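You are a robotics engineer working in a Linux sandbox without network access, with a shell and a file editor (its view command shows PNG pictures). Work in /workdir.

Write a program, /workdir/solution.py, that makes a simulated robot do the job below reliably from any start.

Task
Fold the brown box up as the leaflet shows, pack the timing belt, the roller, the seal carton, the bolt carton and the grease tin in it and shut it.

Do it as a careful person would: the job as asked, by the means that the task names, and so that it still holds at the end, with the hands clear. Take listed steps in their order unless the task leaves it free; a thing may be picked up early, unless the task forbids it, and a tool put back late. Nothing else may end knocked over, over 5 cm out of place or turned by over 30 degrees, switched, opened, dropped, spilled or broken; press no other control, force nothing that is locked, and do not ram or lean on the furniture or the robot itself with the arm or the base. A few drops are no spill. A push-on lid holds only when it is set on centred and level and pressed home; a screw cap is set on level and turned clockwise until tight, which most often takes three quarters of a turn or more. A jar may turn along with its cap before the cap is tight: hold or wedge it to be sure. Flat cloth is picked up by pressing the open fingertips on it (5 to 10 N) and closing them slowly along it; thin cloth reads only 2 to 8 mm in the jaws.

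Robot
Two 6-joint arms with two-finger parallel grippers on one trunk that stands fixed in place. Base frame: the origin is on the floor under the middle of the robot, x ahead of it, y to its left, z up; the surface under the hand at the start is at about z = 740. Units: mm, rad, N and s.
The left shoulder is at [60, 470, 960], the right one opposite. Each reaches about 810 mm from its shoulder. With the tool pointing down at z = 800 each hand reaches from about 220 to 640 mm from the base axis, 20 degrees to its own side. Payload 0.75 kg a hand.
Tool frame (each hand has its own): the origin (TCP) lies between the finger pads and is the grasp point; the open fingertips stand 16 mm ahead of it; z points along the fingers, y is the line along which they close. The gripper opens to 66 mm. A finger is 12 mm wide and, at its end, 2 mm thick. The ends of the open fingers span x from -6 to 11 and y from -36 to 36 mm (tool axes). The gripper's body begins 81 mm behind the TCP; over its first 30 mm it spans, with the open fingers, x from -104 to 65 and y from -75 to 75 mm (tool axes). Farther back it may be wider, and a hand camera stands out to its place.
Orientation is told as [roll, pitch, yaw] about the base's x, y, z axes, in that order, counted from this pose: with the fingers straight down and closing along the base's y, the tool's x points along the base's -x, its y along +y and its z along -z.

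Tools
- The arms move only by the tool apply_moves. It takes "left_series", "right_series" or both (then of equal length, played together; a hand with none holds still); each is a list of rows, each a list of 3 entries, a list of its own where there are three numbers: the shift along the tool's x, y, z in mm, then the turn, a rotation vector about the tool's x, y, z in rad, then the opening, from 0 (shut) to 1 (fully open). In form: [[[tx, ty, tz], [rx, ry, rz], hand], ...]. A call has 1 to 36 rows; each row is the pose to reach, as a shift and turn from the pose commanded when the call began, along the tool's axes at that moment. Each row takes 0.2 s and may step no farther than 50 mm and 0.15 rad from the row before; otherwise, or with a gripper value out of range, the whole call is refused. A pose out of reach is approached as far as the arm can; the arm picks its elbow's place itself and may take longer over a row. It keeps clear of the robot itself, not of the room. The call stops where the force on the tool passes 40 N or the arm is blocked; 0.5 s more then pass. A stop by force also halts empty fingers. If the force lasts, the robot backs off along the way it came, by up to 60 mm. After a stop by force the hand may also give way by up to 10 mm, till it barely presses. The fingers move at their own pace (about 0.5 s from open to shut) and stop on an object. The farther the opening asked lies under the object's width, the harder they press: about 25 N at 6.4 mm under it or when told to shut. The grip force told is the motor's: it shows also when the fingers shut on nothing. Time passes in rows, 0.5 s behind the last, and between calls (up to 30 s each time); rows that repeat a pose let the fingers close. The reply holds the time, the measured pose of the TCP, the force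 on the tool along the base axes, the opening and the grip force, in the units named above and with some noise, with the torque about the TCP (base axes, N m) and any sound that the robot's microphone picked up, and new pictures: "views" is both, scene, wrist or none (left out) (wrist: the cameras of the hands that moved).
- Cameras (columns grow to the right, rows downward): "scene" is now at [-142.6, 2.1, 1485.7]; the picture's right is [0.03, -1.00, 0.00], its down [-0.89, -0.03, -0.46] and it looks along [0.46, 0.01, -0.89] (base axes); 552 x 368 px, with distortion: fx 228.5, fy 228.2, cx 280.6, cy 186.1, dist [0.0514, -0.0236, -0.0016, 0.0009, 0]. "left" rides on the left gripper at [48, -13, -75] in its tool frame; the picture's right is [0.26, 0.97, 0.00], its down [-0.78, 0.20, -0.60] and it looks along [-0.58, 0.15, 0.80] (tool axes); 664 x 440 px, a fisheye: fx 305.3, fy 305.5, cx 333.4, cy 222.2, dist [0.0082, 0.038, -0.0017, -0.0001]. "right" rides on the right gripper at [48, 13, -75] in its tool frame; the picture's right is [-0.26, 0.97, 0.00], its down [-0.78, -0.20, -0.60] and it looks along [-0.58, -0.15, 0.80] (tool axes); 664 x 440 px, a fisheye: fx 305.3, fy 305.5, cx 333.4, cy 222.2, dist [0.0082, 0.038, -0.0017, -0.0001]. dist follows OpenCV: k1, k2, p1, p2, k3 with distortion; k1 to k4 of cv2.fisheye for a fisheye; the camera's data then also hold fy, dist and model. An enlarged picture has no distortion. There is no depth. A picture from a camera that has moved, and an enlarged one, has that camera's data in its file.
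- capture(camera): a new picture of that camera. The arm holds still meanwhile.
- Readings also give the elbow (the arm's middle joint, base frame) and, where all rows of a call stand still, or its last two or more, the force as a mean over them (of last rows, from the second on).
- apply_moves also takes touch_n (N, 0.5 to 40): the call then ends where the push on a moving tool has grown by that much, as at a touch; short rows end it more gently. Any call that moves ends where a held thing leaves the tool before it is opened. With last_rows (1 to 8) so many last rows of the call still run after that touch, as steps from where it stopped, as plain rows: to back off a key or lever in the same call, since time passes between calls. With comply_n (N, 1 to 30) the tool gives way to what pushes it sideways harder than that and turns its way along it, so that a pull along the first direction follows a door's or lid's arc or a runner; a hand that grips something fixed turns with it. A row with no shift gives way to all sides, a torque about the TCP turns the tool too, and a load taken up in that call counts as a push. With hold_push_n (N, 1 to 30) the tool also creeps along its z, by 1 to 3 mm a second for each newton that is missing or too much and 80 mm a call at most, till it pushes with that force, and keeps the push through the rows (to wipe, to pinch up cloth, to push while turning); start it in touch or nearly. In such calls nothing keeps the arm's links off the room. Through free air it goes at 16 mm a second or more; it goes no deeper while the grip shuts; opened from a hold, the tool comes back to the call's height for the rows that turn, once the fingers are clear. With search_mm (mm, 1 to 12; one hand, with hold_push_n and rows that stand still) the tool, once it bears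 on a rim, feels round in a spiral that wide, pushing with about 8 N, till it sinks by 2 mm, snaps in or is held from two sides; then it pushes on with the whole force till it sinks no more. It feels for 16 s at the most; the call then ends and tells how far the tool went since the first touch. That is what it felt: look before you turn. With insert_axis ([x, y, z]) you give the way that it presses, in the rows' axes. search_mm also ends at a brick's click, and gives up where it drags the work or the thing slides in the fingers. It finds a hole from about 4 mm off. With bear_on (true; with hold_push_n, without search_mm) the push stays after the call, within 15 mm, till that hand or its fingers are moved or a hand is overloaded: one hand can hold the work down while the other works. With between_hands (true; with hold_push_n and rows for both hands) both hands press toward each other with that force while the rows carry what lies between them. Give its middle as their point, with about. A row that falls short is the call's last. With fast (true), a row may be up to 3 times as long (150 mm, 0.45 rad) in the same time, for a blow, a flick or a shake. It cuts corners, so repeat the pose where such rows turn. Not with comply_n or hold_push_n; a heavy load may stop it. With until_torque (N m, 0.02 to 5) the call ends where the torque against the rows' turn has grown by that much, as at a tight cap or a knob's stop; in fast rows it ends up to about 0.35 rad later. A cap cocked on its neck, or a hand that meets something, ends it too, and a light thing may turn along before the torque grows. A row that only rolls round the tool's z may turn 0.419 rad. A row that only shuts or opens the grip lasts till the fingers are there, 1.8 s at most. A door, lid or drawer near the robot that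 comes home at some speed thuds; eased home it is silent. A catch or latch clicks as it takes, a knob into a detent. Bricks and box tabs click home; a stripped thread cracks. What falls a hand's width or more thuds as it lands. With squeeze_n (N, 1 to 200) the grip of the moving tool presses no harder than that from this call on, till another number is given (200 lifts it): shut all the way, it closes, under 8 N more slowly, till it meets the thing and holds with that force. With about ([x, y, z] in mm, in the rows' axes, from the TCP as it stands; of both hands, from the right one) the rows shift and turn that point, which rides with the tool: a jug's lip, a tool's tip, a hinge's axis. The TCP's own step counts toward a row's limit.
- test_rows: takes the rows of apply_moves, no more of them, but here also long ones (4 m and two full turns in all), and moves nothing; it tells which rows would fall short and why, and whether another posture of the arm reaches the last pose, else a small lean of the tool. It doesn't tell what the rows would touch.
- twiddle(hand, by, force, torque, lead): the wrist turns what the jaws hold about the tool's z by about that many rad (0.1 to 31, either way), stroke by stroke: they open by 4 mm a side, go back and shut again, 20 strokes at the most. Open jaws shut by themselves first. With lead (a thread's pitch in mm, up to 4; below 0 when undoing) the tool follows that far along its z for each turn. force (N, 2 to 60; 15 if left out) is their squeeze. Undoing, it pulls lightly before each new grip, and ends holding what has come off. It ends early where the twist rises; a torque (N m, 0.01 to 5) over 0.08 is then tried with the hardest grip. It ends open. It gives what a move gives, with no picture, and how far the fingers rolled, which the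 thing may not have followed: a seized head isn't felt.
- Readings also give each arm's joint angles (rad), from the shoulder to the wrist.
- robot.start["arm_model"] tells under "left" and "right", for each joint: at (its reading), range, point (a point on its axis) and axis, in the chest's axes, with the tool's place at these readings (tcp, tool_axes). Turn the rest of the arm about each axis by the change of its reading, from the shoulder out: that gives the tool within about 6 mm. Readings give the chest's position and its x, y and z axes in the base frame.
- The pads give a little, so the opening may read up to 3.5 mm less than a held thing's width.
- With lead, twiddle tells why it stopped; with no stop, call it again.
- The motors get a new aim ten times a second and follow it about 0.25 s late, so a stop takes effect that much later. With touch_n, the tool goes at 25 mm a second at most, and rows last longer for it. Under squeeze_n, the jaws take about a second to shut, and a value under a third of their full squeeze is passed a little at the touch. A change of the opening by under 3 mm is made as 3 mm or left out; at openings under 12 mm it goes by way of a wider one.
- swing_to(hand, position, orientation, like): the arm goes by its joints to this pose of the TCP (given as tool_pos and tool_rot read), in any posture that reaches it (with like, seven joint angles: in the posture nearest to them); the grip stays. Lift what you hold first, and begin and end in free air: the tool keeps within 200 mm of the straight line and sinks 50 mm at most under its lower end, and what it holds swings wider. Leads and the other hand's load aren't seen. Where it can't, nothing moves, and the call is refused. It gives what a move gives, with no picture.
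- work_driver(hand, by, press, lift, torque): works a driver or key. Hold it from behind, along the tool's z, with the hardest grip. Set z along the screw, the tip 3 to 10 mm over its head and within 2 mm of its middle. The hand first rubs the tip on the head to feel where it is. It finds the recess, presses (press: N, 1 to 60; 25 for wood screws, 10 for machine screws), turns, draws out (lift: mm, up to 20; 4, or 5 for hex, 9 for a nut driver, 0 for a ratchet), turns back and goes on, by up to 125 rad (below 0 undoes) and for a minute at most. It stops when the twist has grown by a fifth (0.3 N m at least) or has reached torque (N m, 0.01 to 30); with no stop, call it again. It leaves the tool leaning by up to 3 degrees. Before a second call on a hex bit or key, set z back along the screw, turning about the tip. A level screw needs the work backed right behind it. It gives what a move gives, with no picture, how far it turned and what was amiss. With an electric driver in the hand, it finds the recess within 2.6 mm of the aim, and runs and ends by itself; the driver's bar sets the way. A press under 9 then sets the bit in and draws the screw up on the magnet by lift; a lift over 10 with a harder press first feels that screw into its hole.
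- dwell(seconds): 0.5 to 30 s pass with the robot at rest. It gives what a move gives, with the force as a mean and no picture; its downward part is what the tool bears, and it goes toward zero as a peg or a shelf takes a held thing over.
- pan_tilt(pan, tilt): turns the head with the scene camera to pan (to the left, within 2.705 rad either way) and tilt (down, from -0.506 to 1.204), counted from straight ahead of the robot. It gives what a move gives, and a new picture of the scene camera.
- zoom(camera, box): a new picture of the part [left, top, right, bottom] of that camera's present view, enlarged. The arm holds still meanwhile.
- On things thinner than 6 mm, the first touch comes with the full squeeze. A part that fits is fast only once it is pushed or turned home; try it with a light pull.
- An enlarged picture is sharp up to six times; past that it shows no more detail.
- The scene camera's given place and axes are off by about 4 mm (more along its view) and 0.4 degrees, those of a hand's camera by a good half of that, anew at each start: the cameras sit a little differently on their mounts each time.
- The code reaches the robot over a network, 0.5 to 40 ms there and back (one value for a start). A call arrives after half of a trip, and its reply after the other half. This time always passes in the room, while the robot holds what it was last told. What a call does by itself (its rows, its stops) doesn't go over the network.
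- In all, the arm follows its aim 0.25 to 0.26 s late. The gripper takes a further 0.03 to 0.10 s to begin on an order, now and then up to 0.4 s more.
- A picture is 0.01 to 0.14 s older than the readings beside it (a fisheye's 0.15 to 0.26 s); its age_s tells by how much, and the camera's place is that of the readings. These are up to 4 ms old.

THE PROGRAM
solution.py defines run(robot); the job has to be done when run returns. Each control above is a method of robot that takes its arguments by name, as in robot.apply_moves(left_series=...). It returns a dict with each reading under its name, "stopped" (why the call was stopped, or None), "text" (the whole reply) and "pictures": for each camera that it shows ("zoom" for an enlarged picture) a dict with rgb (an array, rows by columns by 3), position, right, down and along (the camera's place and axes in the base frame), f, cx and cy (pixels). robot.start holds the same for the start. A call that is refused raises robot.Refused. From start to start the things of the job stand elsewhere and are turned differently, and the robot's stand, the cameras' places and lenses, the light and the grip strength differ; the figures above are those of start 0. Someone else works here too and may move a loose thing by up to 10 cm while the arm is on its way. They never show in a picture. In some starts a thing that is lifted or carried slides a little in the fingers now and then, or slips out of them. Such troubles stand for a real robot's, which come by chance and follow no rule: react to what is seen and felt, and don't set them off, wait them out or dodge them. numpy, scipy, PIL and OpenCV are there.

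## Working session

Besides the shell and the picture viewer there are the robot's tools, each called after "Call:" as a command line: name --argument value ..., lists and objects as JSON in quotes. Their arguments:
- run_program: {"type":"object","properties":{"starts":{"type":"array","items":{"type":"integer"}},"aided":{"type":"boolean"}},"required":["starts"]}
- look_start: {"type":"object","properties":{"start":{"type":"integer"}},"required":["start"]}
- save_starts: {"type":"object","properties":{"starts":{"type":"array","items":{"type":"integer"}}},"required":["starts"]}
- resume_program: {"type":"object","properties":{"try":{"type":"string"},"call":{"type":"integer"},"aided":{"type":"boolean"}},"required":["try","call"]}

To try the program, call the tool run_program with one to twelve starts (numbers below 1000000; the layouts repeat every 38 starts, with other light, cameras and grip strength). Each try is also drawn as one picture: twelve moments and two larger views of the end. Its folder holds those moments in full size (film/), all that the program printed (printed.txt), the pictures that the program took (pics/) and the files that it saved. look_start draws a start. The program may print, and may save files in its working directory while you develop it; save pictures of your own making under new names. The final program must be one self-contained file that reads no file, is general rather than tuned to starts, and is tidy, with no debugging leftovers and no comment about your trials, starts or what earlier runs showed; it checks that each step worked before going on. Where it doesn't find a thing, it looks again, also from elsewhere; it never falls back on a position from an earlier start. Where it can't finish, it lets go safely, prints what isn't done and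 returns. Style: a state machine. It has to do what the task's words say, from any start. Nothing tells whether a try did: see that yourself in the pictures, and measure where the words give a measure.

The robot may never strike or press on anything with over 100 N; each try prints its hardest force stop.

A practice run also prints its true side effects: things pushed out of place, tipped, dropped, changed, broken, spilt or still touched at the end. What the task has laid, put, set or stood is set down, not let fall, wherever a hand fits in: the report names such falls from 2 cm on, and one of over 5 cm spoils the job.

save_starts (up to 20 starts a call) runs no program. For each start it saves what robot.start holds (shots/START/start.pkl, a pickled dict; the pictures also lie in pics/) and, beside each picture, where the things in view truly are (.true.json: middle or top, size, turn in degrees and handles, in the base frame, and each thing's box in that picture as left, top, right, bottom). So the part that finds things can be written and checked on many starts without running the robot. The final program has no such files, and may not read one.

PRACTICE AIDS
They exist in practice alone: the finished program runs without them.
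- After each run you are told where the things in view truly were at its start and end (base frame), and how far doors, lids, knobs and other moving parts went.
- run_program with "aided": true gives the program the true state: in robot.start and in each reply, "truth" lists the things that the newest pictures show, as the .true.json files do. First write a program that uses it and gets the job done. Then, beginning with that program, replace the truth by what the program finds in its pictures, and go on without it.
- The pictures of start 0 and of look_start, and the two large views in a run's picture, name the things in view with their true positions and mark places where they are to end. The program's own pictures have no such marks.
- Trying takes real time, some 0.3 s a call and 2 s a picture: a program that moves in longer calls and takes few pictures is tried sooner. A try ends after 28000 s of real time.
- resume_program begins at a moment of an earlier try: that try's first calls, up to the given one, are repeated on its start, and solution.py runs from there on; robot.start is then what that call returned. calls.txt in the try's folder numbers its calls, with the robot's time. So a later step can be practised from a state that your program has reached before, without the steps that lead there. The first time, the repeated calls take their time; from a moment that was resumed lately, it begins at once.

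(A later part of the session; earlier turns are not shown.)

```bash
cd /workdir && python3 dev/pinchstat.py '100_start*' '104_start*' | grep -v " wing l x[23]" | sed -E 's/sq err \[[^]]*\] //; s/Fz [-0-9. ]*//' | awk '{print}' | cut -c1-150 | grep -E "(fs|ns|fwg|flap|wt)=-?[0-9]/-?[0-3] (.*)->" | awk '{ $2=""; print}' | sort -k2,2 -k4,4 | sed -E 's/ +/ /g; s/_start/_/' 
```

```text
104_3 flap l x403 z -1.9 -1.7 | F [-3, 13, 20] w 48.5 | end w 40.4 g 12 | flap=-2/0 -> flap=25/24
100_19 flap l x404 z -2.2 -1.9 | F [-4, 12, 17] w 50.7 | end w 41.7 g 9 | flap=-3/1 -> flap=20/24
104_12 flap l x404 z -1.8 -1.5 | F [-2, 12, 13] w 50.2 | end w 40.0 g 10 | flap=-0/0 -> flap=27/23
104_18 flap l x406 z -2.7 -2.9 | F [-4, 12, 14] w 49.4 | end w 40.9 g 11 | flap=-3/1 -> flap=27/24
104_2 flap l x408 z -1.5 -1.7 | F [-2, 13, 16] w 50.7 | end w 40.3 g 12 | flap=-0/0 -> flap=25/23
104_14 flap l x409 z -0.5 -1.4 | F [-3, 13, 18] w 50.5 | end w 38.4 g 11 | flap=0/0 -> flap=26/22
100_0 flap l x413 z -2.0 -1.9 | F [-2, 12, 16] w 49.6 | end w 38.3 g 5 | flap=-1/1 -> flap=22/22
100_5 flap l x413 z 0.1 0.4 | F [-3, 14, 20] w 48.5 | end w 38.8 g 10 | flap=2/1 -> flap=28/22
104_6 flap l x414 z -2.2 -2.3 | F [-4, 14, 18] w 48.0 | end w 41.6 g 12 | flap=-2/0 -> flap=25/24
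100_5 inner_wall r x357 z 0.4 -0.3 | F [-3, -8, 21] w 57.0 | end w 54.1 g 7 | wt=1/-0 -> wt=11/10
104_18 inner_wall r x364 z 0.3 -0.2 | F [-4, -6, 14] w 57.1 | end w 53.9 g 6 | wt=1/0 ns=86/76 -> wt=9/9 ns=86/76
104_3 inner_wall r x381 z 0.6 -0.1 | F [-2, -9, 20] w 58.7 | end w 55.4 g 8 | wt=-0/0 -> wt=10/9
104_1 inner_wall r x383 z -0.8 -0.4 | F [-1, -8, 19] w 58.3 | end w 54.8 g 9 | wt=1/-0 -> wt=10/10
104_12 inner_wall r x384 z -0.1 -0.4 | F [-2, -8, 20] w 58.2 | end w 54.1 g 8 | wt=1/-0 ns=89/79 -> wt=10/10 ns=89/79
104_14 inner_wall r x384 z -0.0 0.2 | F [-2, -8, 20] w 56.6 | end w 53.2 g 6 | wt=1/-0 ns=87/78 -> wt=10/10 ns=86/78
104_2 inner_wall r x386 z -0.4 -0.9 | F [-5, -7, 20] w 55.7 | end w 53.2 g 8 | wt=1/0 -> wt=9/8
104_4 inner_wall r x386 z 0.0 -0.6 | F [-5, -10, 21] w 58.4 | end w 54.9 g 8 | wt=0/-0 -> wt=11/6
104_6 inner_wall r x393 z 1.1 0.2 | F [-2, -9, 20] w 58.0 | end w 54.8 g 8 | wt=-0/0 ns=92/85 -> wt=9/9 ns=92/85
100_0 inner_wall r x399 z -0.9 -0.9 | F [-3, -8, 19] w 56.8 | end w 51.0 g 6 | wt=1/0 -> wt=7/8
100_19 inner_wall r x403 z 0.2 -0.5 | F [-3, -9, 21] w 58.5 | end w 55.0 g 8 | wt=0/0 -> wt=12/10
100_5 side r x271 z 1.2 0.5 | F [-15, -5, 23] w 56.0 | end w 46.4 g 8 | ns=1/0 -> ns=23/22
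104_12 side r x275 z -3.6 0.2 | F [-13, -4, 16] w 56.9 | end w 45.5 g 3 | ns=1/0 -> ns=24/24
104_18 side r x276 z 1.6 0.3 | F [-14, -4, 24] w 58.4 | end w 50.1 g 9 | ns=1/0 -> ns=26/25
104_2 side r x277 z -3.6 0.1 | F [-14, -5, 19] w 57.4 | end w 46.0 g 8 | ns=0/0 -> ns=24/24
104_6 side r x277 z -2.1 1.3 | F [-12, -6, 21] w 54.4 | end w 46.4 g 8 | ns=0/0 -> ns=24/24
104_14 side r x278 z 2.1 0.9 | F [-16, -3, 23] w 58.1 | end w 45.6 g 4 | ns=0/0 -> ns=22/22
104_3 side r x279 z -2.7 0.9 | F [-13, -4, 21] w 55.0 | end w 46.3 g 7 | ns=-0/0 -> ns=23/24
100_19 side r x280 z 0.8 -0.2 | F [-12, -4, 19] w 56.2 | end w 43.7 g 0 | ns=-0/0 -> ns=1/1
104_1 side r x280 z 1.6 0.3 | F [-12, -4, 20] w 56.4 | end w 45.9 g 10 | ns=1/0 -> ns=24/24
100_0 side r x281 z 1.4 -0.4 | F [-11, -2, 19] w 56.0 | end w 46.4 g 5 | ns=0/0 -> ns=21/21
100_19 side r x281 z 0.6 0.1 | F [-15, -4, 21] w 56.9 | end w 45.6 g 4 | ns=1/1 -> ns=20/21
100_5 side r x487 z 2.0 1.0 | F [17, 2, 13] w 59.5 | end w 44.1 g 0 | fs=0/0 -> fs=5/5
104_18 side r x496 z 1.4 0.2 | F [12, 1, 15] w 58.3 | end w 41.5 g 0 | fs=0/0 -> fs=17/18
104_4 side r x510 z 0.9 0.0 | F [12, 2, 12] w 58.4 | end w 41.6 g 0 | fs=-0/0 -> fs=11/12
104_1 side r x513 z 0.4 -0.2 | F [16, 2, 14] w 56.2 | end w 45.4 g 6 | fs=4/3 -> fs=22/21
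104_1 side r x513 z 0.5 -0.6 | F [15, 3, 14] w 57.8 | end w 44.3 g 0 | fs=1/0 -> fs=4/3
104_12 side r x513 z 0.8 -0.1 | F [13, 2, 15] w 58.2 | end w 41.1 g 0 | fs=-0/0 -> fs=12/13
104_3 side r x513 z 1.8 0.5 | F [12, 0, 14] w 57.2 | end w 41.4 g 0 | fs=-0/0 -> fs=12/13
104_14 side r x514 z 1.7 1.0 | F [9, -1, 13] w 57.4 | end w 42.9 g 0 | fs=1/0 -> fs=13/12
104_2 side r x516 z 0.5 -0.4 | F [16, 4, 12] w 55.1 | end w 41.4 g 0 | fs=-0/0 -> fs=12/13
104_6 side r x517 z 2.5 1.1 | F [15, 2, 15] w 58.0 | end w 40.8 g 0 | fs=-0/0 -> fs=13/14
100_0 side r x530 z 0.2 -0.6 | F [14, 2, 14] w 58.3 | end w 45.8 g 0 | fs=0/0 -> fs=9/10
100_19 side r x533 z 1.2 0.1 | F [14, 1, 16] w 57.7 | end w 44.9 g 0 | fs=0/0 -> fs=18/18
104_18 wing l x476 z -2.7 -2.2 | F [14, -2, 9] w 50.1 | end w 38.1 g 0 | fwg=-2/0 -> fwg=11/14
100_5 wing l x477 z 0.8 0.8 | F [15, -2, 13] w 49.2 | end w 38.8 g 0 | fwg=1/0 -> fwg=12/12
104_2 wing l x513 z -1.1 -1.6 | F [12, 0, 12] w 50.4 | end w 37.6 g 8 | fwg=1/0 -> fwg=21/20
100_19 wing l x514 z -2.0 -2.2 | F [14, -2, 11] w 49.9 | end w 33.1 g 0 | fwg=-0/0 -> fwg=14/19
104_3 wing l x517 z -1.1 -1.5 | F [12, -1, 12] w 50.6 | end w 35.4 g 0 | fwg=1/0 -> fwg=13/13
104_6 wing l x521 z -1.8 -2.3 | F [16, -2, 10] w 50.4 | end w 36.4 g 0 | fwg=0/0 -> fwg=12/12
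100_0 wing l x523 z -1.8 -2.2 | F [17, -2, 11] w 51.0 | end w 38.0 g 5 | fwg=1/0 -> fwg=20/21
104_12 wing l x526 z -1.1 -1.7 | F [15, -2, 11] w 50.2 | end w 38.5 g 6 | fwg=1/0 -> fwg=23/21
104_14 wing l x529 z -0.8 -1.0 | F [15, -1, 12] w 50.2 | end w 39.9 g 0 | fwg=1/0 -> fwg=13/11
```

```bash
cd /workdir && wc -l src/* && grep -n "def " src/p5_skills.py src/p6_job.py
```

```text
   283 src/p1_model.py
   316 src/p2_arms.py
   359 src/p3_vision.py
   135 src/p4_bench.py
   636 src/p5_skills.py
   276 src/p6_job.py
  2005 total
src/p5_skills.py:6:    def __init__(self, body, bench):
src/p5_skills.py:10:    def easiest(self, arm, options, ways, liking=lambda option: 0):
src/p5_skills.py:19:    def approach(self, arm, way, finger=0, height=70):
src/p5_skills.py:26:    def lift_off(self, arm, height=80, opening=None):
src/p5_skills.py:32:    def park(self, *arms):
src/p5_skills.py:38:    def withdraw(self, arm):
src/p5_skills.py:50:    def hold(self, arm, spot, closing, lean, opening, force):
src/p5_skills.py:59:    def peer(self, arm, y, *loose, height=90):
src/p5_skills.py:63:        def ways(option):
src/p5_skills.py:67:        def near(option):
src/p5_skills.py:78:    def drag(self, goal):
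src/p5_skills.py:82:            def way(pose, option):
src/p5_skills.py:111:def sliding_pulls(box, motion, hands):
src/p5_skills.py:128:    def finger_for(self, arm, ways):
src/p5_skills.py:132:    def pinch(self, arm, flap, angle, vigour, inset=10, farthest=45):
src/p5_skills.py:137:        def edge(bend):
src/p5_skills.py:141:        def way(inner, tilt, width, under=0):
src/p5_skills.py:145:        def middle(way, inner):
src/p5_skills.py:174:    def sweep(self, arm, flap, start, top):
src/p5_skills.py:180:        def directions(angle):
src/p5_skills.py:184:        def way(inner, angle):
src/p5_skills.py:217:    def raise_flap(self, arm, flap, least, viewpoint, carried=()):
src/p5_skills.py:233:    def turn_ear(self, arm, side, row, start, top):
src/p5_skills.py:238:        def directions(angle):
src/p5_skills.py:242:        def way(angle, lean):
src/p5_skills.py:247:        def between_fingers(lean):
src/p5_skills.py:270:    def roll_front(self, arm, x):
src/p5_skills.py:275:        def way(angles, lean, opening, depth, force, forward):
src/p5_skills.py:294:    def shove_front(self, arm, x):
src/p5_skills.py:302:    def lock_front(self, arm, x, thumb):
src/p5_skills.py:306:        def way(y, z, opening, pull=0, press=0, rows=None):
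src/p5_skills.py:328:    def steady(self, arm):
src/p5_skills.py:332:        def ways(option):
src/p5_skills.py:343:    def lift_lid(self, arm):
src/p5_skills.py:347:        def way(bend, opening=0):
src/p5_skills.py:358:    def peg(self, back, lid, along, lean, force=0):
src/p5_skills.py:366:    def swing_lid(self, arm, stages):
src/p5_skills.py:378:    def tuck_flap(self, arm, backstop):
src/p5_skills.py:382:        def on_flap(lid, flap, radius=28):
src/p5_skills.py:385:        def way(lid, front, forward=0, down=1):
src/p5_skills.py:401:        def gets_to(lid, front, forward=0, down=1):
src/p5_skills.py:445:def lid_point(back, lid, along, inside):
src/p5_skills.py:457:def intrudes(item, box, areas, margin=0):
src/p5_skills.py:466:    def grasp(item, grip, opening=OPEN):
src/p5_skills.py:471:    def rate(self, arm, item, grip, spare, things, margin):
src/p5_skills.py:479:    def plan(self, item, goals):
src/p5_skills.py:494:    def slot(self, item):
src/p5_skills.py:501:        def placed(shift):
src/p5_skills.py:504:        def room(shift):
src/p5_skills.py:512:    def either_way(goal):
src/p5_skills.py:516:    def free_spot(self, item, boxes):
src/p5_skills.py:527:    def parking(self, item, boxes):
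src/p5_skills.py:539:    def pick(self, arm, item, grip):
src/p5_skills.py:560:    def set_down(self, arm, goal, grip, height):
src/p5_skills.py:573:    def carry(self, item, arm, grip, goal):
src/p5_skills.py:586:    def tug(self, item, boxes):
src/p5_skills.py:600:        def ways(option):
src/p5_skills.py:612:    def locate(self, name):
src/p5_skills.py:628:    def put_aside(self, item, boxes):
src/p6_job.py:10:    def __init__(self, robot):
src/p6_job.py:30:    def run(self):
src/p6_job.py:36:    def attempt(self, state):
src/p6_job.py:46:    def recover(self):
src/p6_job.py:61:    def survey(self):
src/p6_job.py:65:    def calibrate(self):
src/p6_job.py:92:    def bring(self, goal, low, high, areas=()):
src/p6_job.py:111:    def prepare(self, near=0, far=142, turn=0, farthest=406):
src/p6_job.py:119:    def release(self, holder):
src/p6_job.py:126:    def side_flap(end):
src/p6_job.py:129:    def side(self, end):
src/p6_job.py:140:    def ear(self, end, row):
src/p6_job.py:155:    def inner_wall(self):
src/p6_job.py:167:    def front_stands(self):
src/p6_job.py:174:    def front(self):
src/p6_job.py:197:    def wing(self, end):
src/p6_job.py:204:    def flap(self):
src/p6_job.py:213:    def pack(self, name):
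src/p6_job.py:231:    def opening(self):
src/p6_job.py:236:    def raise_lid(self):
src/p6_job.py:261:    def shut(self):
src/p6_job.py:275:def run(robot):
```

```bash
cd /workdir && cat src/p5_skills.py
```

```text
# ------------------------------------------------------------------------------------------- using the hands

class Hands:
    """Moves that every step needs."""

    def __init__(self, body, bench):
        self.body, self.bench = body, bench
        self.left, self.right = body.arms

    def easiest(self, arm, options, ways, liking=lambda option: 0):
        """The option whose ways the arm takes with the most room to spare."""
        solids = self.bench.solids()
        ease, option = max(((arm.ease(ways(option), solids) + liking(option), option) for option in options),
                           key=lambda entry: entry[0])
        if ease < -0.5:
            raise Trouble(f'the {arm.name} hand cannot get to its work')
        return option

    def approach(self, arm, way, finger=0, height=70):
        """Go to a pose from straight above."""
        above = Way(np.r_[way.tip[:2], max(way.tip[2], TABLE + height)], way.axes, way.opening)
        arm.travel(above, self.bench.solids(box=True), finger)
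        if way.tip[2] < above.tip[2]:
            arm.move(way, finger=finger)

    def lift_off(self, arm, height=80, opening=None):
        """Stop pushing, then rise."""
        tip, opening = arm.tip(), arm.row.opening if opening is None else opening
        arm.move(Way(tip, arm.axes, opening), Way(np.r_[tip[:2], max(tip[2], TABLE + height)], arm.axes, opening),
                 squeeze_n=200)

    def park(self, *arms):
        for arm in arms or self.body.arms:
            rest = Way(np.array([280, -arm.sign * 500, 1020]), FINGERS_DOWN, OPEN)
            if np.linalg.norm(arm.tip() - rest.tip) > 30:
                arm.travel(rest, self.bench.solids(box=self.bench.box is not None))

    def withdraw(self, arm):
        """Let go of whatever the hand touches and back it out of the work."""
        opening = min(OPEN, arm.width + 12) if arm.width > 1.5 else 0
        arm.load = arm.load[:0]
        tip, back = arm.tip(), -arm.axes[:, 2]
        arm.row = arm.row._replace(opening=opening)
        for way_out in back / max(back[2], 0.5), UP:
            ways = [Way(tip, arm.axes, opening, rows=3), Way(tip + way_out * max(20, TABLE + 90 - tip[2]), arm.axes, opening)]
            if all(arm.solve(way) is not None for way in ways):
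                return arm.move(*ways, squeeze_n=200)
        arm.wait(0.6, squeeze_n=200)

    def hold(self, arm, spot, closing, lean, opening, force):
        """Pin the blank to the table with both fingertips at this spot, the wrist leaning along Y."""
        box = self.bench.box
        way = Way(box.at(*spot, 4 + 5 * abs(np.sin(np.radians(lean)))), box.tool(closing, lean * EY), opening)
        self.approach(arm, way._replace(tip=way.tip + 10 * UP))
        arm.bear(way, force)
        if arm.tip()[2] > way.tip[2] + 8:
            raise Trouble(f'the {arm.name} hand came down on something')

    def peer(self, arm, y, *loose, height=90):
        """Measure the box with this hand's camera above its middle line. Notices if the box has moved away."""
        box = self.bench.box

        def ways(option):
            side, lean = option
            return [Way(box.at(0, y, height), box.tool(side * EX, -side * lean * EY), OPEN)]

        def near(option):
            q = arm.solve(ways(option)[0])
            return 0 if q is None else -0.1 * np.abs(q - arm.row.joints).max() + 0.002 * option[1]

        arm.travel(ways(self.easiest(arm, product((1, -1), (15, 0, -15)), ways, liking=near))[0],
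                   self.bench.solids(box=True))
        self.bench.look(*loose, arm=arm)
        if np.linalg.norm(self.bench.box.origin - box.origin) > 20:
            raise Trouble('the box has been moved')
        return self.bench.box.angles

    def drag(self, goal):
        """Slide the blank over the table with the fingertips of both hands, pulling harder until they are there."""
        box, press, holds = self.bench.box, -15 * UP, {}
        for arm, y in (self.right, -25), (self.left, 235):
            def way(pose, option):
                x, closing, lean = option
                return Way(pose.at(x, y, 4), pose.tool(closing * EY, -lean * EX), OPEN, press)

            option = self.easiest(arm, product((-40, 0, 40), (1, -1), (0, 15)), lambda o: [way(box, o), way(goal, o)],
                                  liking=lambda o: -0.002 * (abs(o[0]) + o[2]))
            holds[arm] = [way(box.changed(share * (goal.place - box.place)), option) for share in np.linspace(0, 1, 5)]
            self.approach(arm, holds[arm][0]._replace(tip=holds[arm][0].tip + 10 * UP, push=ZERO))
        self.body.play({arm: arm.line(ways[:1], step=5) for arm, ways in holds.items()})
        if any(arm.tip()[2] > TABLE + 14 for arm in holds):
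            raise Trouble('a hand came down on something')
        tips = np.array([[way.tip for way in ways] for ways in holds.values()])
        shifts = tips[:, -1] - tips[:, 0]
        targets = shifts + [arm.tip() for arm in holds]
        pulls = np.stack([sliding_pulls(box.changed(share * (goal.place - box.place)), goal.place - box.place, hands)
                          for share, hands in zip(np.linspace(0, 1, 5), tips.swapaxes(0, 1))], 1)
        rows, first = 2 + int(np.linalg.norm(shifts, axis=1).max() / 40), 0
        for friction in np.arange(0.5, 1.05, 0.08):
            self.body.play({arm: arm.line([way._replace(push=press - friction * press[2] * pull, rows=rows)
                                           for way, pull in zip(ways[first:], pulls[n, first:])])
                            for n, (arm, ways) in enumerate(holds.items())})
            rows, first = 2, -1
            if ((targets - [arm.tip() for arm in holds]) * shifts).sum() < 1.5 * np.linalg.norm(shifts, axis=1).sum():
                break
        self.body.play({arm: arm.line([Way(arm.tip(), arm.axes, OPEN, press, 2), Way(arm.tip(), arm.axes, OPEN, rows=3),
                                       Way(arm.tip() + 70 * UP, arm.axes, OPEN)]) for arm in holds})
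        self.bench.move_box(goal.changed(angles=box.angles))


def sliding_pulls(box, motion, hands):
    """The pulls at two hands that keep the blank sliding this way, where each hand's press brings 1 N of friction."""
    feet = np.array([box.at(x, y, 0) for x in (-HALF_X, HALF_X) for y in (-HALF_Y, HALF_Y, 140, 310)])
    forces = np.array([unit(np.r_[motion[:2], 0] + np.cross(motion[2] * UP, foot - box.origin)) / 4 for foot in feet])
    span = hands[1] - hands[0]
    couple = np.cross(np.cross(feet - hands.mean(0), forces).sum(0) * UP, span) / (span @ span)
    return forces.sum(0) / 2 + np.array([-couple, couple])


# A flap that lies flat at first: a point on its crease, the way in from there, its length, the wrist's lean,
# the crease's stiffness in N m per rad, how far below the flap's edge the finger pushes, how far it is overfolded.
Flap = namedtuple('Flap', 'name hinge inward length lean stiffness depth overfold')


class Folding(Hands):
    """Ways of bending the card."""

    def finger_for(self, arm, ways):
        """Which finger (1 or -1) goes on the inner side; the camera is best on the hand's low side."""
        return self.easiest(arm, (1, -1), ways, liking=lambda inner: -0.01 * np.sign(ways(inner)[0].axes[2, 0]))

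    def pinch(self, arm, flap, angle, vigour, inset=10, farthest=45):
        """Press one finger down inside the crease, push the other against the flap's edge and roll the edge up."""
        box = self.bench.box
        anchor, press = box.at(*(flap.hinge + inset * flap.inward)) + 4 * UP, -10 * UP

        def edge(bend):
            c, s = heading(bend)
            return np.array([inset + flap.length * c + 1.5 * s, flap.length * s - 1.5 * c - 1.5])

        def way(inner, tilt, width, under=0):
            axes = rotation(np.cross(UP, box.axes @ flap.inward) * np.radians(tilt)) @ box.tool(inner * flap.inward, flap.lean)
            return Way(anchor - inner * axes[:, 1] * under / 2, axes, width - under, press)

        def middle(way, inner):
            return way._replace(tip=way.tip - inner * way.axes[:, 1] * way.opening / 2)

        inner = self.finger_for(arm, lambda side: [middle(way(side, tilt, 55), side) for tilt in (-2, 20, 45)])
        wide, heights = min(OPEN, inset + flap.length + 8), []
        self.approach(arm, Way(anchor + 12 * UP, way(inner, -6, wide).axes, wide), inner, height=60)
        for finger, probe in (-inner, way(inner, -6, wide)._replace(tip=anchor + 3.5 * UP)), (inner, way(inner, 1, wide)):
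            arm.move(probe, probe._replace(rows=2), finger=inner, step=5)
            heights.append(arm.tip(finger)[2])
        level = np.degrees((heights[0] - heights[1]) / wide) - 0.4
        up_finger = edge(angle) @ heading(90 + level)
        width = edge(angle) @ heading(level) - 0.087 * up_finger
        arm.move(way(inner, level, wide), way(inner, level, width + 1), finger=inner)
        press = -20 * UP + vigour * box.axes @ flap.inward
        arm.move(way(inner, level, width), way(inner, level, width - 3, 6), finger=inner, squeeze_n=vigour + 4)
        up_finger, stroke = up_finger if angle > 5 else -1, []
        for bend in np.arange(angle + 5, 150, 5):
            out, up = edge(bend)
            lifted = np.degrees(np.arctan2(up, out) - np.arcsin(up_finger / np.hypot(out, up)))
            if lifted <= farthest:
                tilt, reached = lifted, bend
                stroke.append(way(inner, tilt, edge(bend) @ heading(tilt) - 0.087 * up_finger - 3, 6))
        arm.move(*stroke, finger=inner)
        press = -12 * UP
        arm.move(way(inner, tilt, OPEN), finger=inner, squeeze_n=200)
        back = way(inner, tilt / 2, OPEN)
        arm.move(back, back._replace(push=ZERO), Way(anchor + 50 * UP, back.axes, OPEN), finger=inner)
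        return max(angle, spring_back(reached))

    def sweep(self, arm, flap, start, top):
        """Push a flap that already stands up a little round its crease with one finger, as far as `top`."""
        box = self.bench.box
        hinge, inward = box.at(*flap.hinge[:2], CARD / 2), box.axes @ flap.inward
        bent, bias = start / 0.68 + 15, np.zeros(3)

        def directions(angle):
            c, s = heading(angle)
            return UP * s - inward * c, UP * c + inward * s

        def way(inner, angle):
            along, normal = directions(angle)
            depth = max(np.interp(angle, (25, 70), (0, flap.depth)), min(start / 3, 6))
            tip = hinge + flap.length * along - 1.5 * normal - depth * directions(max(angle, 85))[0]
            force = 1000 * flap.stiffness * spring(angle, bent) / (flap.length - depth * (angle > 85))
            force += np.interp(angle, (133, 145, 160), (0, 5, 8)) * ('side' in flap.name)
            return Way(tip + bias, box.tool(inner * flap.inward, flap.lean), OPEN,
                       force * normal - along * np.interp(angle, (30, 65), (8, 0)))

        inner = self.finger_for(arm, lambda side: [
            way(side, angle)._replace(tip=way(side, angle).tip + 33 * inward) for angle in (start, 90, top)])
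        first = way(inner, start)
        outside_flap = Way(first.tip - 9 * inward, first.axes, OPEN, rows=2)
        self.approach(arm, Way(outside_flap.tip + 8 * UP, first.axes, OPEN), -inner)
        arm.move(outside_flap, first._replace(push=first.push / 2, rows=3), first._replace(rows=2), finger=-inner)
        angle = start
        for goal in (30, 60, 90, top - 30, top - 12, top - 4, top, top, top):
            if angle <= goal <= top:
                arm.move(*(way(inner, a) for a in np.linspace(angle, goal, int((goal - angle) / 6) + 2)[1:]), finger=-inner)
                angle = goal
                if angle >= 60 and np.linalg.norm(arm.force) < 18:
                    error, (along, normal) = way(inner, angle).tip - bias - arm.tip(-inner), directions(angle)
                    bias += 0.9 * normal * (error @ normal) + 0.3 * along * (error @ along) * (angle >= 90)
        arm.wait(2)
        rest, bent = max(start, spring_back(top)), max(bent, top)
        for goal in np.linspace(top, rest, 3)[1:]:
            bias *= 0.3
            arm.move(*(way(inner, a) for a in np.linspace(angle, goal, 6)[1:]), finger=-inner)
            angle = goal
        clear = way(inner, rest).tip - 12 * inward
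        arm.move(Way(clear, first.axes, OPEN), Way(clear + 50 * UP, first.axes, OPEN), finger=-inner)
        return rest

    def raise_flap(self, arm, flap, least, viewpoint, carried=()):
        """Bend a flap until it rests at `least` or more. `carried` are creases that may bend along with it."""
        top, vigour = flap.overfold, 10
        for rounds_left in reversed(range(8)):
            angle = self.peer(arm, viewpoint, flap.name, *carried)[flap.name]
            if angle >= least:
                return
            if not rounds_left:
                break
            if angle < 24:
                angle, vigour = self.pinch(arm, flap, angle * (angle > 4), vigour), min(16, vigour + 2 * (angle < 4))
            else:
                angle, top = self.sweep(arm, flap, angle, top), min(top + 3, flap.overfold + 8)
            self.bench.expect(**{flap.name: angle}, **dict.fromkeys(carried, -36 * (angle > 80)))
        raise Trouble(f'the {flap.name} does not stay up')

    def turn_ear(self, arm, side, row, start, top):
        """Push an ear (at X = side, Y = row, each 1 or -1) in round its upright crease with one finger."""
        box, finger, bias, bent = self.bench.box, -side * row, np.zeros(3), start / 0.68 + 15
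        root = box.at(side * 103, row * EAR_Y, 17)

        def directions(angle):
            c, s = heading(angle)
            return box.axes @ (-side * s, row * c, 0), box.axes @ (-side * c, -row * s, 0)

        def way(angle, lean):
            (along, normal), (c, s) = directions(angle), heading(angle)
            tip = root + 45 * along - (1.5 + 4.2 * abs(s) + 2 * max(0, -c)) * normal - np.interp(angle, (40, 140), (0, 4)) * UP
            return Way(tip + bias, box.tool(-row * EX, row * lean * EY), OPEN, normal * 130 * spring(angle, bent) / 45)

        def between_fingers(lean):
            return [way(a, lean)._replace(tip=way(a, lean).tip - side * 33 * box.axes[:, 0]) for a in (start, 60, top)]

        lean = self.easiest(arm, (27, 35, 42, 48), between_fingers, liking=lambda lean: -0.015 * lean)
        beside = Way(way(start, lean).tip - 20 * directions(start)[1], way(start, lean).axes, OPEN)
        self.approach(arm, beside, finger)
        bias += beside.tip - arm.tip(finger)
        angle = start - 4
        arm.move(way(angle, lean), finger=finger)
        for goal in (0, 30, 70, top - 38, top - 18, top - 6, top):
            if goal > angle:
                arm.move(*(way(a, lean) for a in np.linspace(angle, goal, int((goal - angle) / 9) + 2)[1:]), finger=finger)
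                angle, along, error = goal, directions(goal)[0], way(goal, lean).tip - bias - arm.tip(finger)
                bias += 0.8 * error - 0.5 * along * (error @ along)
        arm.wait(2)
< truncated lines 262-373 >
...h.solids(box=True))
        arm.move(first, *(self.peg(*stage) for stage in ahead), step=15)
        arm.wait(4)
        self.bench.expect(back_wall=90, lid=stages[-1][1])

    def tuck_flap(self, arm, backstop):
        """With one finger on the lid and one on the flap, bend the flap in and steer it down behind the front wall."""
        box, opening, bias = self.bench.box, 48, np.zeros(3)

        def on_flap(lid, flap, radius=28):
            return lid_point(90, lid, LID, 0) + radius * heading(90 + lid + flap) + 2 * heading(lid + flap)

        def way(lid, front, forward=0, down=1):
            along = [lid_point(90, lid, s, -2.5) for s in np.arange(100, LID, 0.25)]
            rear = min(along, key=lambda p: abs(np.linalg.norm(p - front) - opening) + 1000 * (p[0] < front[0]))
            lean = np.degrees(np.arctan2(*(rear - front)[::-1]))
            return Way(box.at(0, *rear) + bias, box.tool(EY, -lean * EY), opening, box.axes @ (0, forward, -down))

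        first = way(72, on_flap(72, min(48, box.angles['flap'] - 6)))
        arm.travel(Way(first.tip + 60 * UP, first.axes, opening), self.bench.solids(box=True), 1)
        bias += arm.descend(first._replace(push=ZERO), (45, 30, 15), 1).tip - first.tip
        arm.move(first._replace(tip=first.tip + bias), finger=1, step=5)

        stop = Way(box.at(0, 106, 38), box.tool(-EX, 45 * EY), 0)
        backstop.move(Way(backstop.tip() + 10 * UP, stop.axes, 0), stop._replace(tip=stop.tip + 45 * UP))
        stop = backstop.descend(stop, (30, 15))
        backstop.move(stop, Way(stop.tip - 8.5 * box.axes[:, 1], stop.axes, 0, -2 * box.axes[:, 1], 4))

        def gets_to(lid, front, forward=0, down=1):
            rows = arm.line([way(lid, front, forward, down)], 1, step=5, turn=0.04)
            counter = Way(stop.tip - 8.5 * box.axes[:, 1], stop.axes, 0, -(2 + forward) * box.axes[:, 1], len(rows))
            self.body.play({arm: rows, backstop: backstop.line([counter])})
            error = way(lid, front).tip - bias - arm.tip(1)
            if error[2] > -5:
                bias[:] += 0.4 * error
            return error[2] > -5

        for flap, forward in (60, 1), (80, 3), (104, 4.5):
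            gets_to(72, on_flap(72, flap), forward)
        for farther in (0, 3, 6, 9):
            gets_to(76, on_flap(76, 104, 27) + (farther, 0), 5 + farther / 3)
            if gets_to(80, (farther - 78, 58), 5.5 + farther / 3) and gets_to(83, (-84, 58), 1):
                break
        else:
            raise Trouble('the flap does not go in behind the front wall')
        for stage in (87, (-89, 56), 0, 2), (90, (-89, 52), 0, 4), (90, (-89, 52), 0, 6):
            gets_to(*stage)
        arm.shift(80 * UP)
        backstop.move(Way(backstop.tip() + box.axes @ (0, 30, 10), stop.axes, 0), step=5)
        self.bench.expect(back_wall=90, lid=90, flap=90)


# The front wall's, its top's and the inner wall's angles; the wrist's lean; the opening; how far behind the edge
# the finger pushes; the push on the card and the push toward the box; the share of the error that is taken up.
FRONT_ROLL = (
    ((10, 12, 10), 46, 0, 8, 1, 2, 0),
    ((24, 15, 22), 46, 0, 8, 2, 2, 0.7),
    ((45, 17, 24), 44, 20, 12, 3, 0, 0),
    ((60, 20, 25), 42, 50, 14, 3, 0, 0.7),
    ((70, 26, 27), 40, 66, 14, 3, 0, 0.7),
    ((75, 36, 33), 35, 66, 14, 3, 0, 0.7),
    ((78, 50, 44), 28, 66, 13, 4, 0, 0),
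    ((80, 64, 54), 17, 58, 11, 5, 0, 0),
    ((83, 75, 63), 10, 44, 10, 5, 0, -1),
    ((86, 84, 73), 5, 27, 10, 4, 2, -1),
    ((90, 90, 90), 0, 5, 12, 0, 3, 0),
)
# The back wall's and the lid's angles, how far along the lid the fingertips are, the wrist's lean, the push.
LID_UP = ((28, 10, 150, 48, 1), (47, 13, 150, 48, 1), (62, 14, 150, 48, 1), (76, 14, 140, 48, 1), (90, 12, 130, 45, 1))
LID_OVER = (*LID_UP, (90, 35, 120, 42, 1), (90, 48, 115, 42, 1), (90, 58, 100, 44, 1), (90, 70, 70, 48, 2))


def lid_point(back, lid, along, inside):
    """Y and height of a point `along` the lid from its crease and `inside` it."""
    return (HALF_Y, 1.5) + WALL * heading(back) + along * heading(back + lid) + inside * heading(back + lid + 90)


# How an item is held: the angle between the closing line and the item's length, and the lean about that line.
Grip = namedtuple('Grip', 'across lean')
# What folding needs free, as corners in the box frame: the blank with room for fingers, and for the front roll.
ELBOW_ROOM = (((-178, -215), (178, 330)), ((-110, 0), (110, 385)), ((0, -350), (90, 0)))
BLANK = (((-155, -150), (155, 310)), ((-105, -200), (105, 358)))


def intrudes(item, box, areas, margin=0):
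    flat = np.array([box.local(np.r_[point, TABLE])[:2] for point in (*item.outline(), item.foot[:2])])
    return any(np.all((flat > np.subtract(low, margin)) & (flat < np.add(high, margin)), axis=1).any() for low, high in areas)


class Carrying(Hands):
    """Picking the items up and setting them down."""

    @staticmethod
    def grasp(item, grip, opening=OPEN):
        closing = np.r_[heading(np.degrees(item.turn) + grip.across), 0]
        axes = rotation(closing * np.radians(grip.lean)) @ tool_axes(closing)
        return Way(item.foot + 14 * UP - 4 * axes[:, 2] / axes[2, 2], axes, opening)

    def rate(self, arm, item, grip, spare, things, margin):
        """How well the arm gets at an item with this grip, opened this much wider: 1 is with ease, 0 only just."""
        way = self.grasp(item, grip, item.kind.size[1] + spare)
        ease = arm.ease([way._replace(tip=way.tip + 80 * UP), way], Solids(self.bench.furniture))
        if ease > 0:
            ease += min(0, things.distance(arm.spheres(arm.solve(way), way.opening)) - margin) / 6
        return ease

    def plan(self, item, goals):
        """The best arm, grip and goal for taking an item to one of these goals, and their rating."""
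        bench, best = self.bench, (0, None, None, None)
        walls = Solids(bench.box.solids()[1:])
        things = Solids([*bench.box.solids()[1:], *(other.solid() for other in bench.items.values() if other is not item)])
        step = {'round': 30, 'square': 90}.get(item.kind.shape, 180)
        for arm, across, lean in product(self.body.arms, range(90, 450, step), (0, 10, -10, 20, -20, 30, -30, 40, -40)):
            grip, cost = Grip(across, lean), 0.005 * abs(lean)
            rating = self.rate(arm, item, grip, 14, things, 2 - 5 * bench.in_box(item)) if 1 - cost > best[0] else 0
            for rank, goal in goals(grip) if rating - cost > best[0] else ():
                both = min(rating, self.rate(arm, goal, grip, 8, walls, -2)) - cost - rank
                if both > best[0]:
                    best = both, arm, grip, goal
        return best

    def slot(self, item):
        """The item at its place in the box, or a little off it where other items crowd it."""
        box, kind = self.bench.box, item.kind
        turn = box.place[2] + np.pi / 2 * kind.closing[0]
        others = [other.outline() for other in self.bench.contents() if other is not item]
        fingers = np.array([(1, 1), (-1, 1), (-1, -1), (1, -1)]) * (8, kind.size[1] / 2 + 14) @ yaw(turn)[:2, :2].T

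        def placed(shift):
            return Item(item.name, box.at(*np.add(kind.slot, shift), CARD), turn)

        def room(shift):
            there = placed(shift)
            return (min([7, self.bench.wall_gap(there) - 5] + [gap(there.outline(), other) for other in others])
                    + min([0] + [gap(fingers + there.foot[:2], other) for other in others]) - 0.3 * np.hypot(*shift))

        return placed(max(product(range(-10, 11, 2), repeat=2), key=room))

    @staticmethod
    def either_way(goal):
        """A goal turned so that the fingers close across it, whichever way the item is held."""
        return lambda grip: [(0, Item(goal.name, goal.foot, goal.turn + np.radians(way - grip.across))) for way in (90, 270)]

    def free_spot(self, item, boxes):
        """Whether an item would stand on bare table there, clear of other items and of the box at all these places."""
        plan = self.bench.floor_plan
        cells = np.int32((item.outline(-18) - plan.ground[0, 0, :2]) / plan.step)
        if not np.all((cells >= 0) & (cells < plan.marked.shape)) or not plan.marked[tuple(cells.T)].all():
            return False
        return (all(Solids([other.solid()]).distance(item.spheres()) > 35
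                    for other in self.bench.items.values() if other.name != item.name)
                and not any(intrudes(item, box, BLANK, 12) for box in boxes)
                and not intrudes(item, boxes[-1], ELBOW_ROOM, 25))

    def parking(self, item, boxes):
        """The item at a few free places on its own side of the table, the handy ones first."""
        side = np.sign(item.foot[1] - boxes[-1].place[1])
        handy = (item.foot + 2 * np.array([400, side * 430, TABLE])) / 3
        feet = grid((260, 150 if side > 0 else -620), (700, 620 if side > 0 else -150), 20).reshape(-1, 3)
        spots = []
        for foot in sorted(feet, key=lambda foot: np.linalg.norm(foot - handy)):
            if len(spots) < 12 and all(np.linalg.norm(foot - spot.foot) > 50 for spot in spots):
                turned = (Item(item.name, foot, turn) for turn in np.radians((0, 90, 180, 270)))
                spots += [spot for spot in turned if self.free_spot(spot, boxes)]
        return lambda grip: [(np.linalg.norm(spot.foot - handy) / 1000, spot) for spot in spots]

    def pick(self, arm, item, grip):
        """Look at the item once more from close by, take it and lift it. Returns where it was."""
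        bench, way = self.bench, self.grasp(item, grip)
        arm.travel(way._replace(tip=way.tip + 75 * unit(UP - way.axes[:, 2])), bench.solids(box=True))
        found = bench.spot(bench.wrist(arm), [item.name], item.foot[:2] - 110, item.foot[:2] + 110)
        seen, period = bench.items[item.name], {'round': 1e-3, 'square': np.pi / 2}.get(item.kind.shape, np.pi)
        seen.turn += period * round((item.turn - seen.turn) / period)
        if not found or np.linalg.norm(seen.foot - item.foot) > 15 or abs(seen.turn - item.turn) > 0.2:
            doubted, bench.doubted = bench.doubted, item.foot
            if np.linalg.norm(doubted - item.foot) > 6:
                raise Trouble(f'the {item.name} is not where it was')
            seen = item     # the head has seen it at this place twice
        way = arm.descend(self.grasp(seen, grip, item.kind.size[1] + 14), (45, 30, 18, 6))
        arm.move(way, way._replace(opening=0, rows=4), squeeze_n=200)
        if not -7 < arm.width - item.kind.size[1] < 4:
            raise Trouble(f'the {item.name} is not in the fingers')
        place, axes = arm.forward(arm.row.joints)[:2]
        arm.load = np.c_[(seen.spheres()[:, :3] - place) @ axes, seen.spheres()[:, 3]]
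        del bench.items[item.name]
        return seen

    def set_down(self, arm, goal, grip, height):
        """Carry the held item to its goal, lower it till it bears and let go."""
        way = self.grasp(goal, grip, 0)
        arm.travel(way._replace(tip=way.tip + height * UP), self.bench.solids(box=True), margin=min(15, height / 2))
        if not -7 < arm.width - goal.kind.size[1] < 6:
            arm.load = arm.load[:0]
            raise Trouble(f'the {goal.name} slipped out of the fingers')
        way = arm.descend(way, np.arange(height - 10, 3, -14))
        arm.move(way._replace(push=-3 * UP, rows=4))
        self.bench.items[goal.name], arm.load = goal, arm.load[:0]
        way = way._replace(opening=min(OPEN, arm.width + 9))
        arm.move(way._replace(rows=4), way._replace(tip=way.tip + 75 * UP))

    def carry(self, item, arm, grip, goal):
        """Take an item to its goal; if that fails with the item still held, put it back."""
        source = self.pick(arm, item, grip)
        height = 72 if self.bench.in_box(source) or self.bench.in_box(goal) else 44
        try:
            arm.shift(height * UP)
            self.set_down(arm, goal, grip, height)
        except Trouble:
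            if len(arm.load) and arm.width > item.kind.size[1] - 7:
                arm.shift(max(0, TABLE + 90 - arm.tip()[2]) * UP)
                self.set_down(arm, source, grip, height)
            raise

    def tug(self, item, boxes):
        """Slide an item that can't be gripped where it is to a better place, the fingertips on its top."""
        arm, best = self.left if item.foot[1] > boxes[-1].place[1] else self.right, (0, None)
        inward = unit((arm.shoulder - item.foot) * (1, 1, 0))
        for direction, length in product(range(0, 360, 30), (50, 90)):
            step = length * np.r_[heading(direction), 0]
            if all(Solids([thing]).distance(Item(item.name, item.foot + share * step + 5 * UP, item.turn).spheres()) > -2
                   for thing in [*self.bench.furniture, *self.bench.box.solids()] for share in (0.5, 1)):
                moved = Item(item.name, item.foot + step, item.turn)
                gain = 200 + step @ inward + 300 * self.free_spot(moved, boxes)
                best = max(best, (gain, step), key=lambda entry: entry[0])
        if best[1] is None:
            raise Trouble(f'the {item.name} cannot be reached')

        def ways(option):
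            axes = tool_axes(option[0] * np.cross(UP, inward), option[1] * inward)
            top = item.foot + (item.kind.size[2] + 5 * np.sin(np.radians(option[1]))) * UP
            return [Way(top, axes, 12), Way(top + best[1], axes, 12)]

        start, end = ways(self.easiest(arm, product((1, -1), (0, 20, 35, 50)), ways, lambda option: -0.005 * option[1]))
        self.approach(arm, start._replace(tip=start.tip + 10 * UP))
        push = arm.settle(start.tip + 10 * UP) - 6 * UP
        arm.move(start._replace(push=push), end._replace(push=push + 2 * unit(best[1])), step=6)
        self.lift_off(arm)
        item.foot += best[1]

    def locate(self, name):
        """Find an item afresh: from the head, else with the hands' cameras from several places."""
        if not self.bench.find_items([name]):
            return self.bench.items[name]
        for arm, (x, y) in product(self.body.arms, ((330, 400), (520, 400), (330, 200), (500, 200), (380, 60))):
            way = Way(np.array([x, -arm.sign * y, TABLE + 170]), tool_axes(EY, -20 * EX), OPEN)
            way = way._replace(axes=tool_axes(-EY, 5 * EX)) if x < 400 else way
            if arm.ease([way], self.bench.solids(box=True)) > 0.3:
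                arm.travel(way, self.bench.solids(box=True))
                found = self.bench.spot(self.bench.wrist(arm), [name])
                self.park(arm)
                if found:
                    return self.bench.items[name]
        self.bench.items.pop(name, None)
        raise Trouble(f'the {name} cannot be found')

    def put_aside(self, item, boxes):
        rating, *how = self.plan(item, self.parking(item, boxes))
        if rating > 0.1:
            self.carry(item, *how)
        else:
            self.tug(item, boxes)
        self.park()
```

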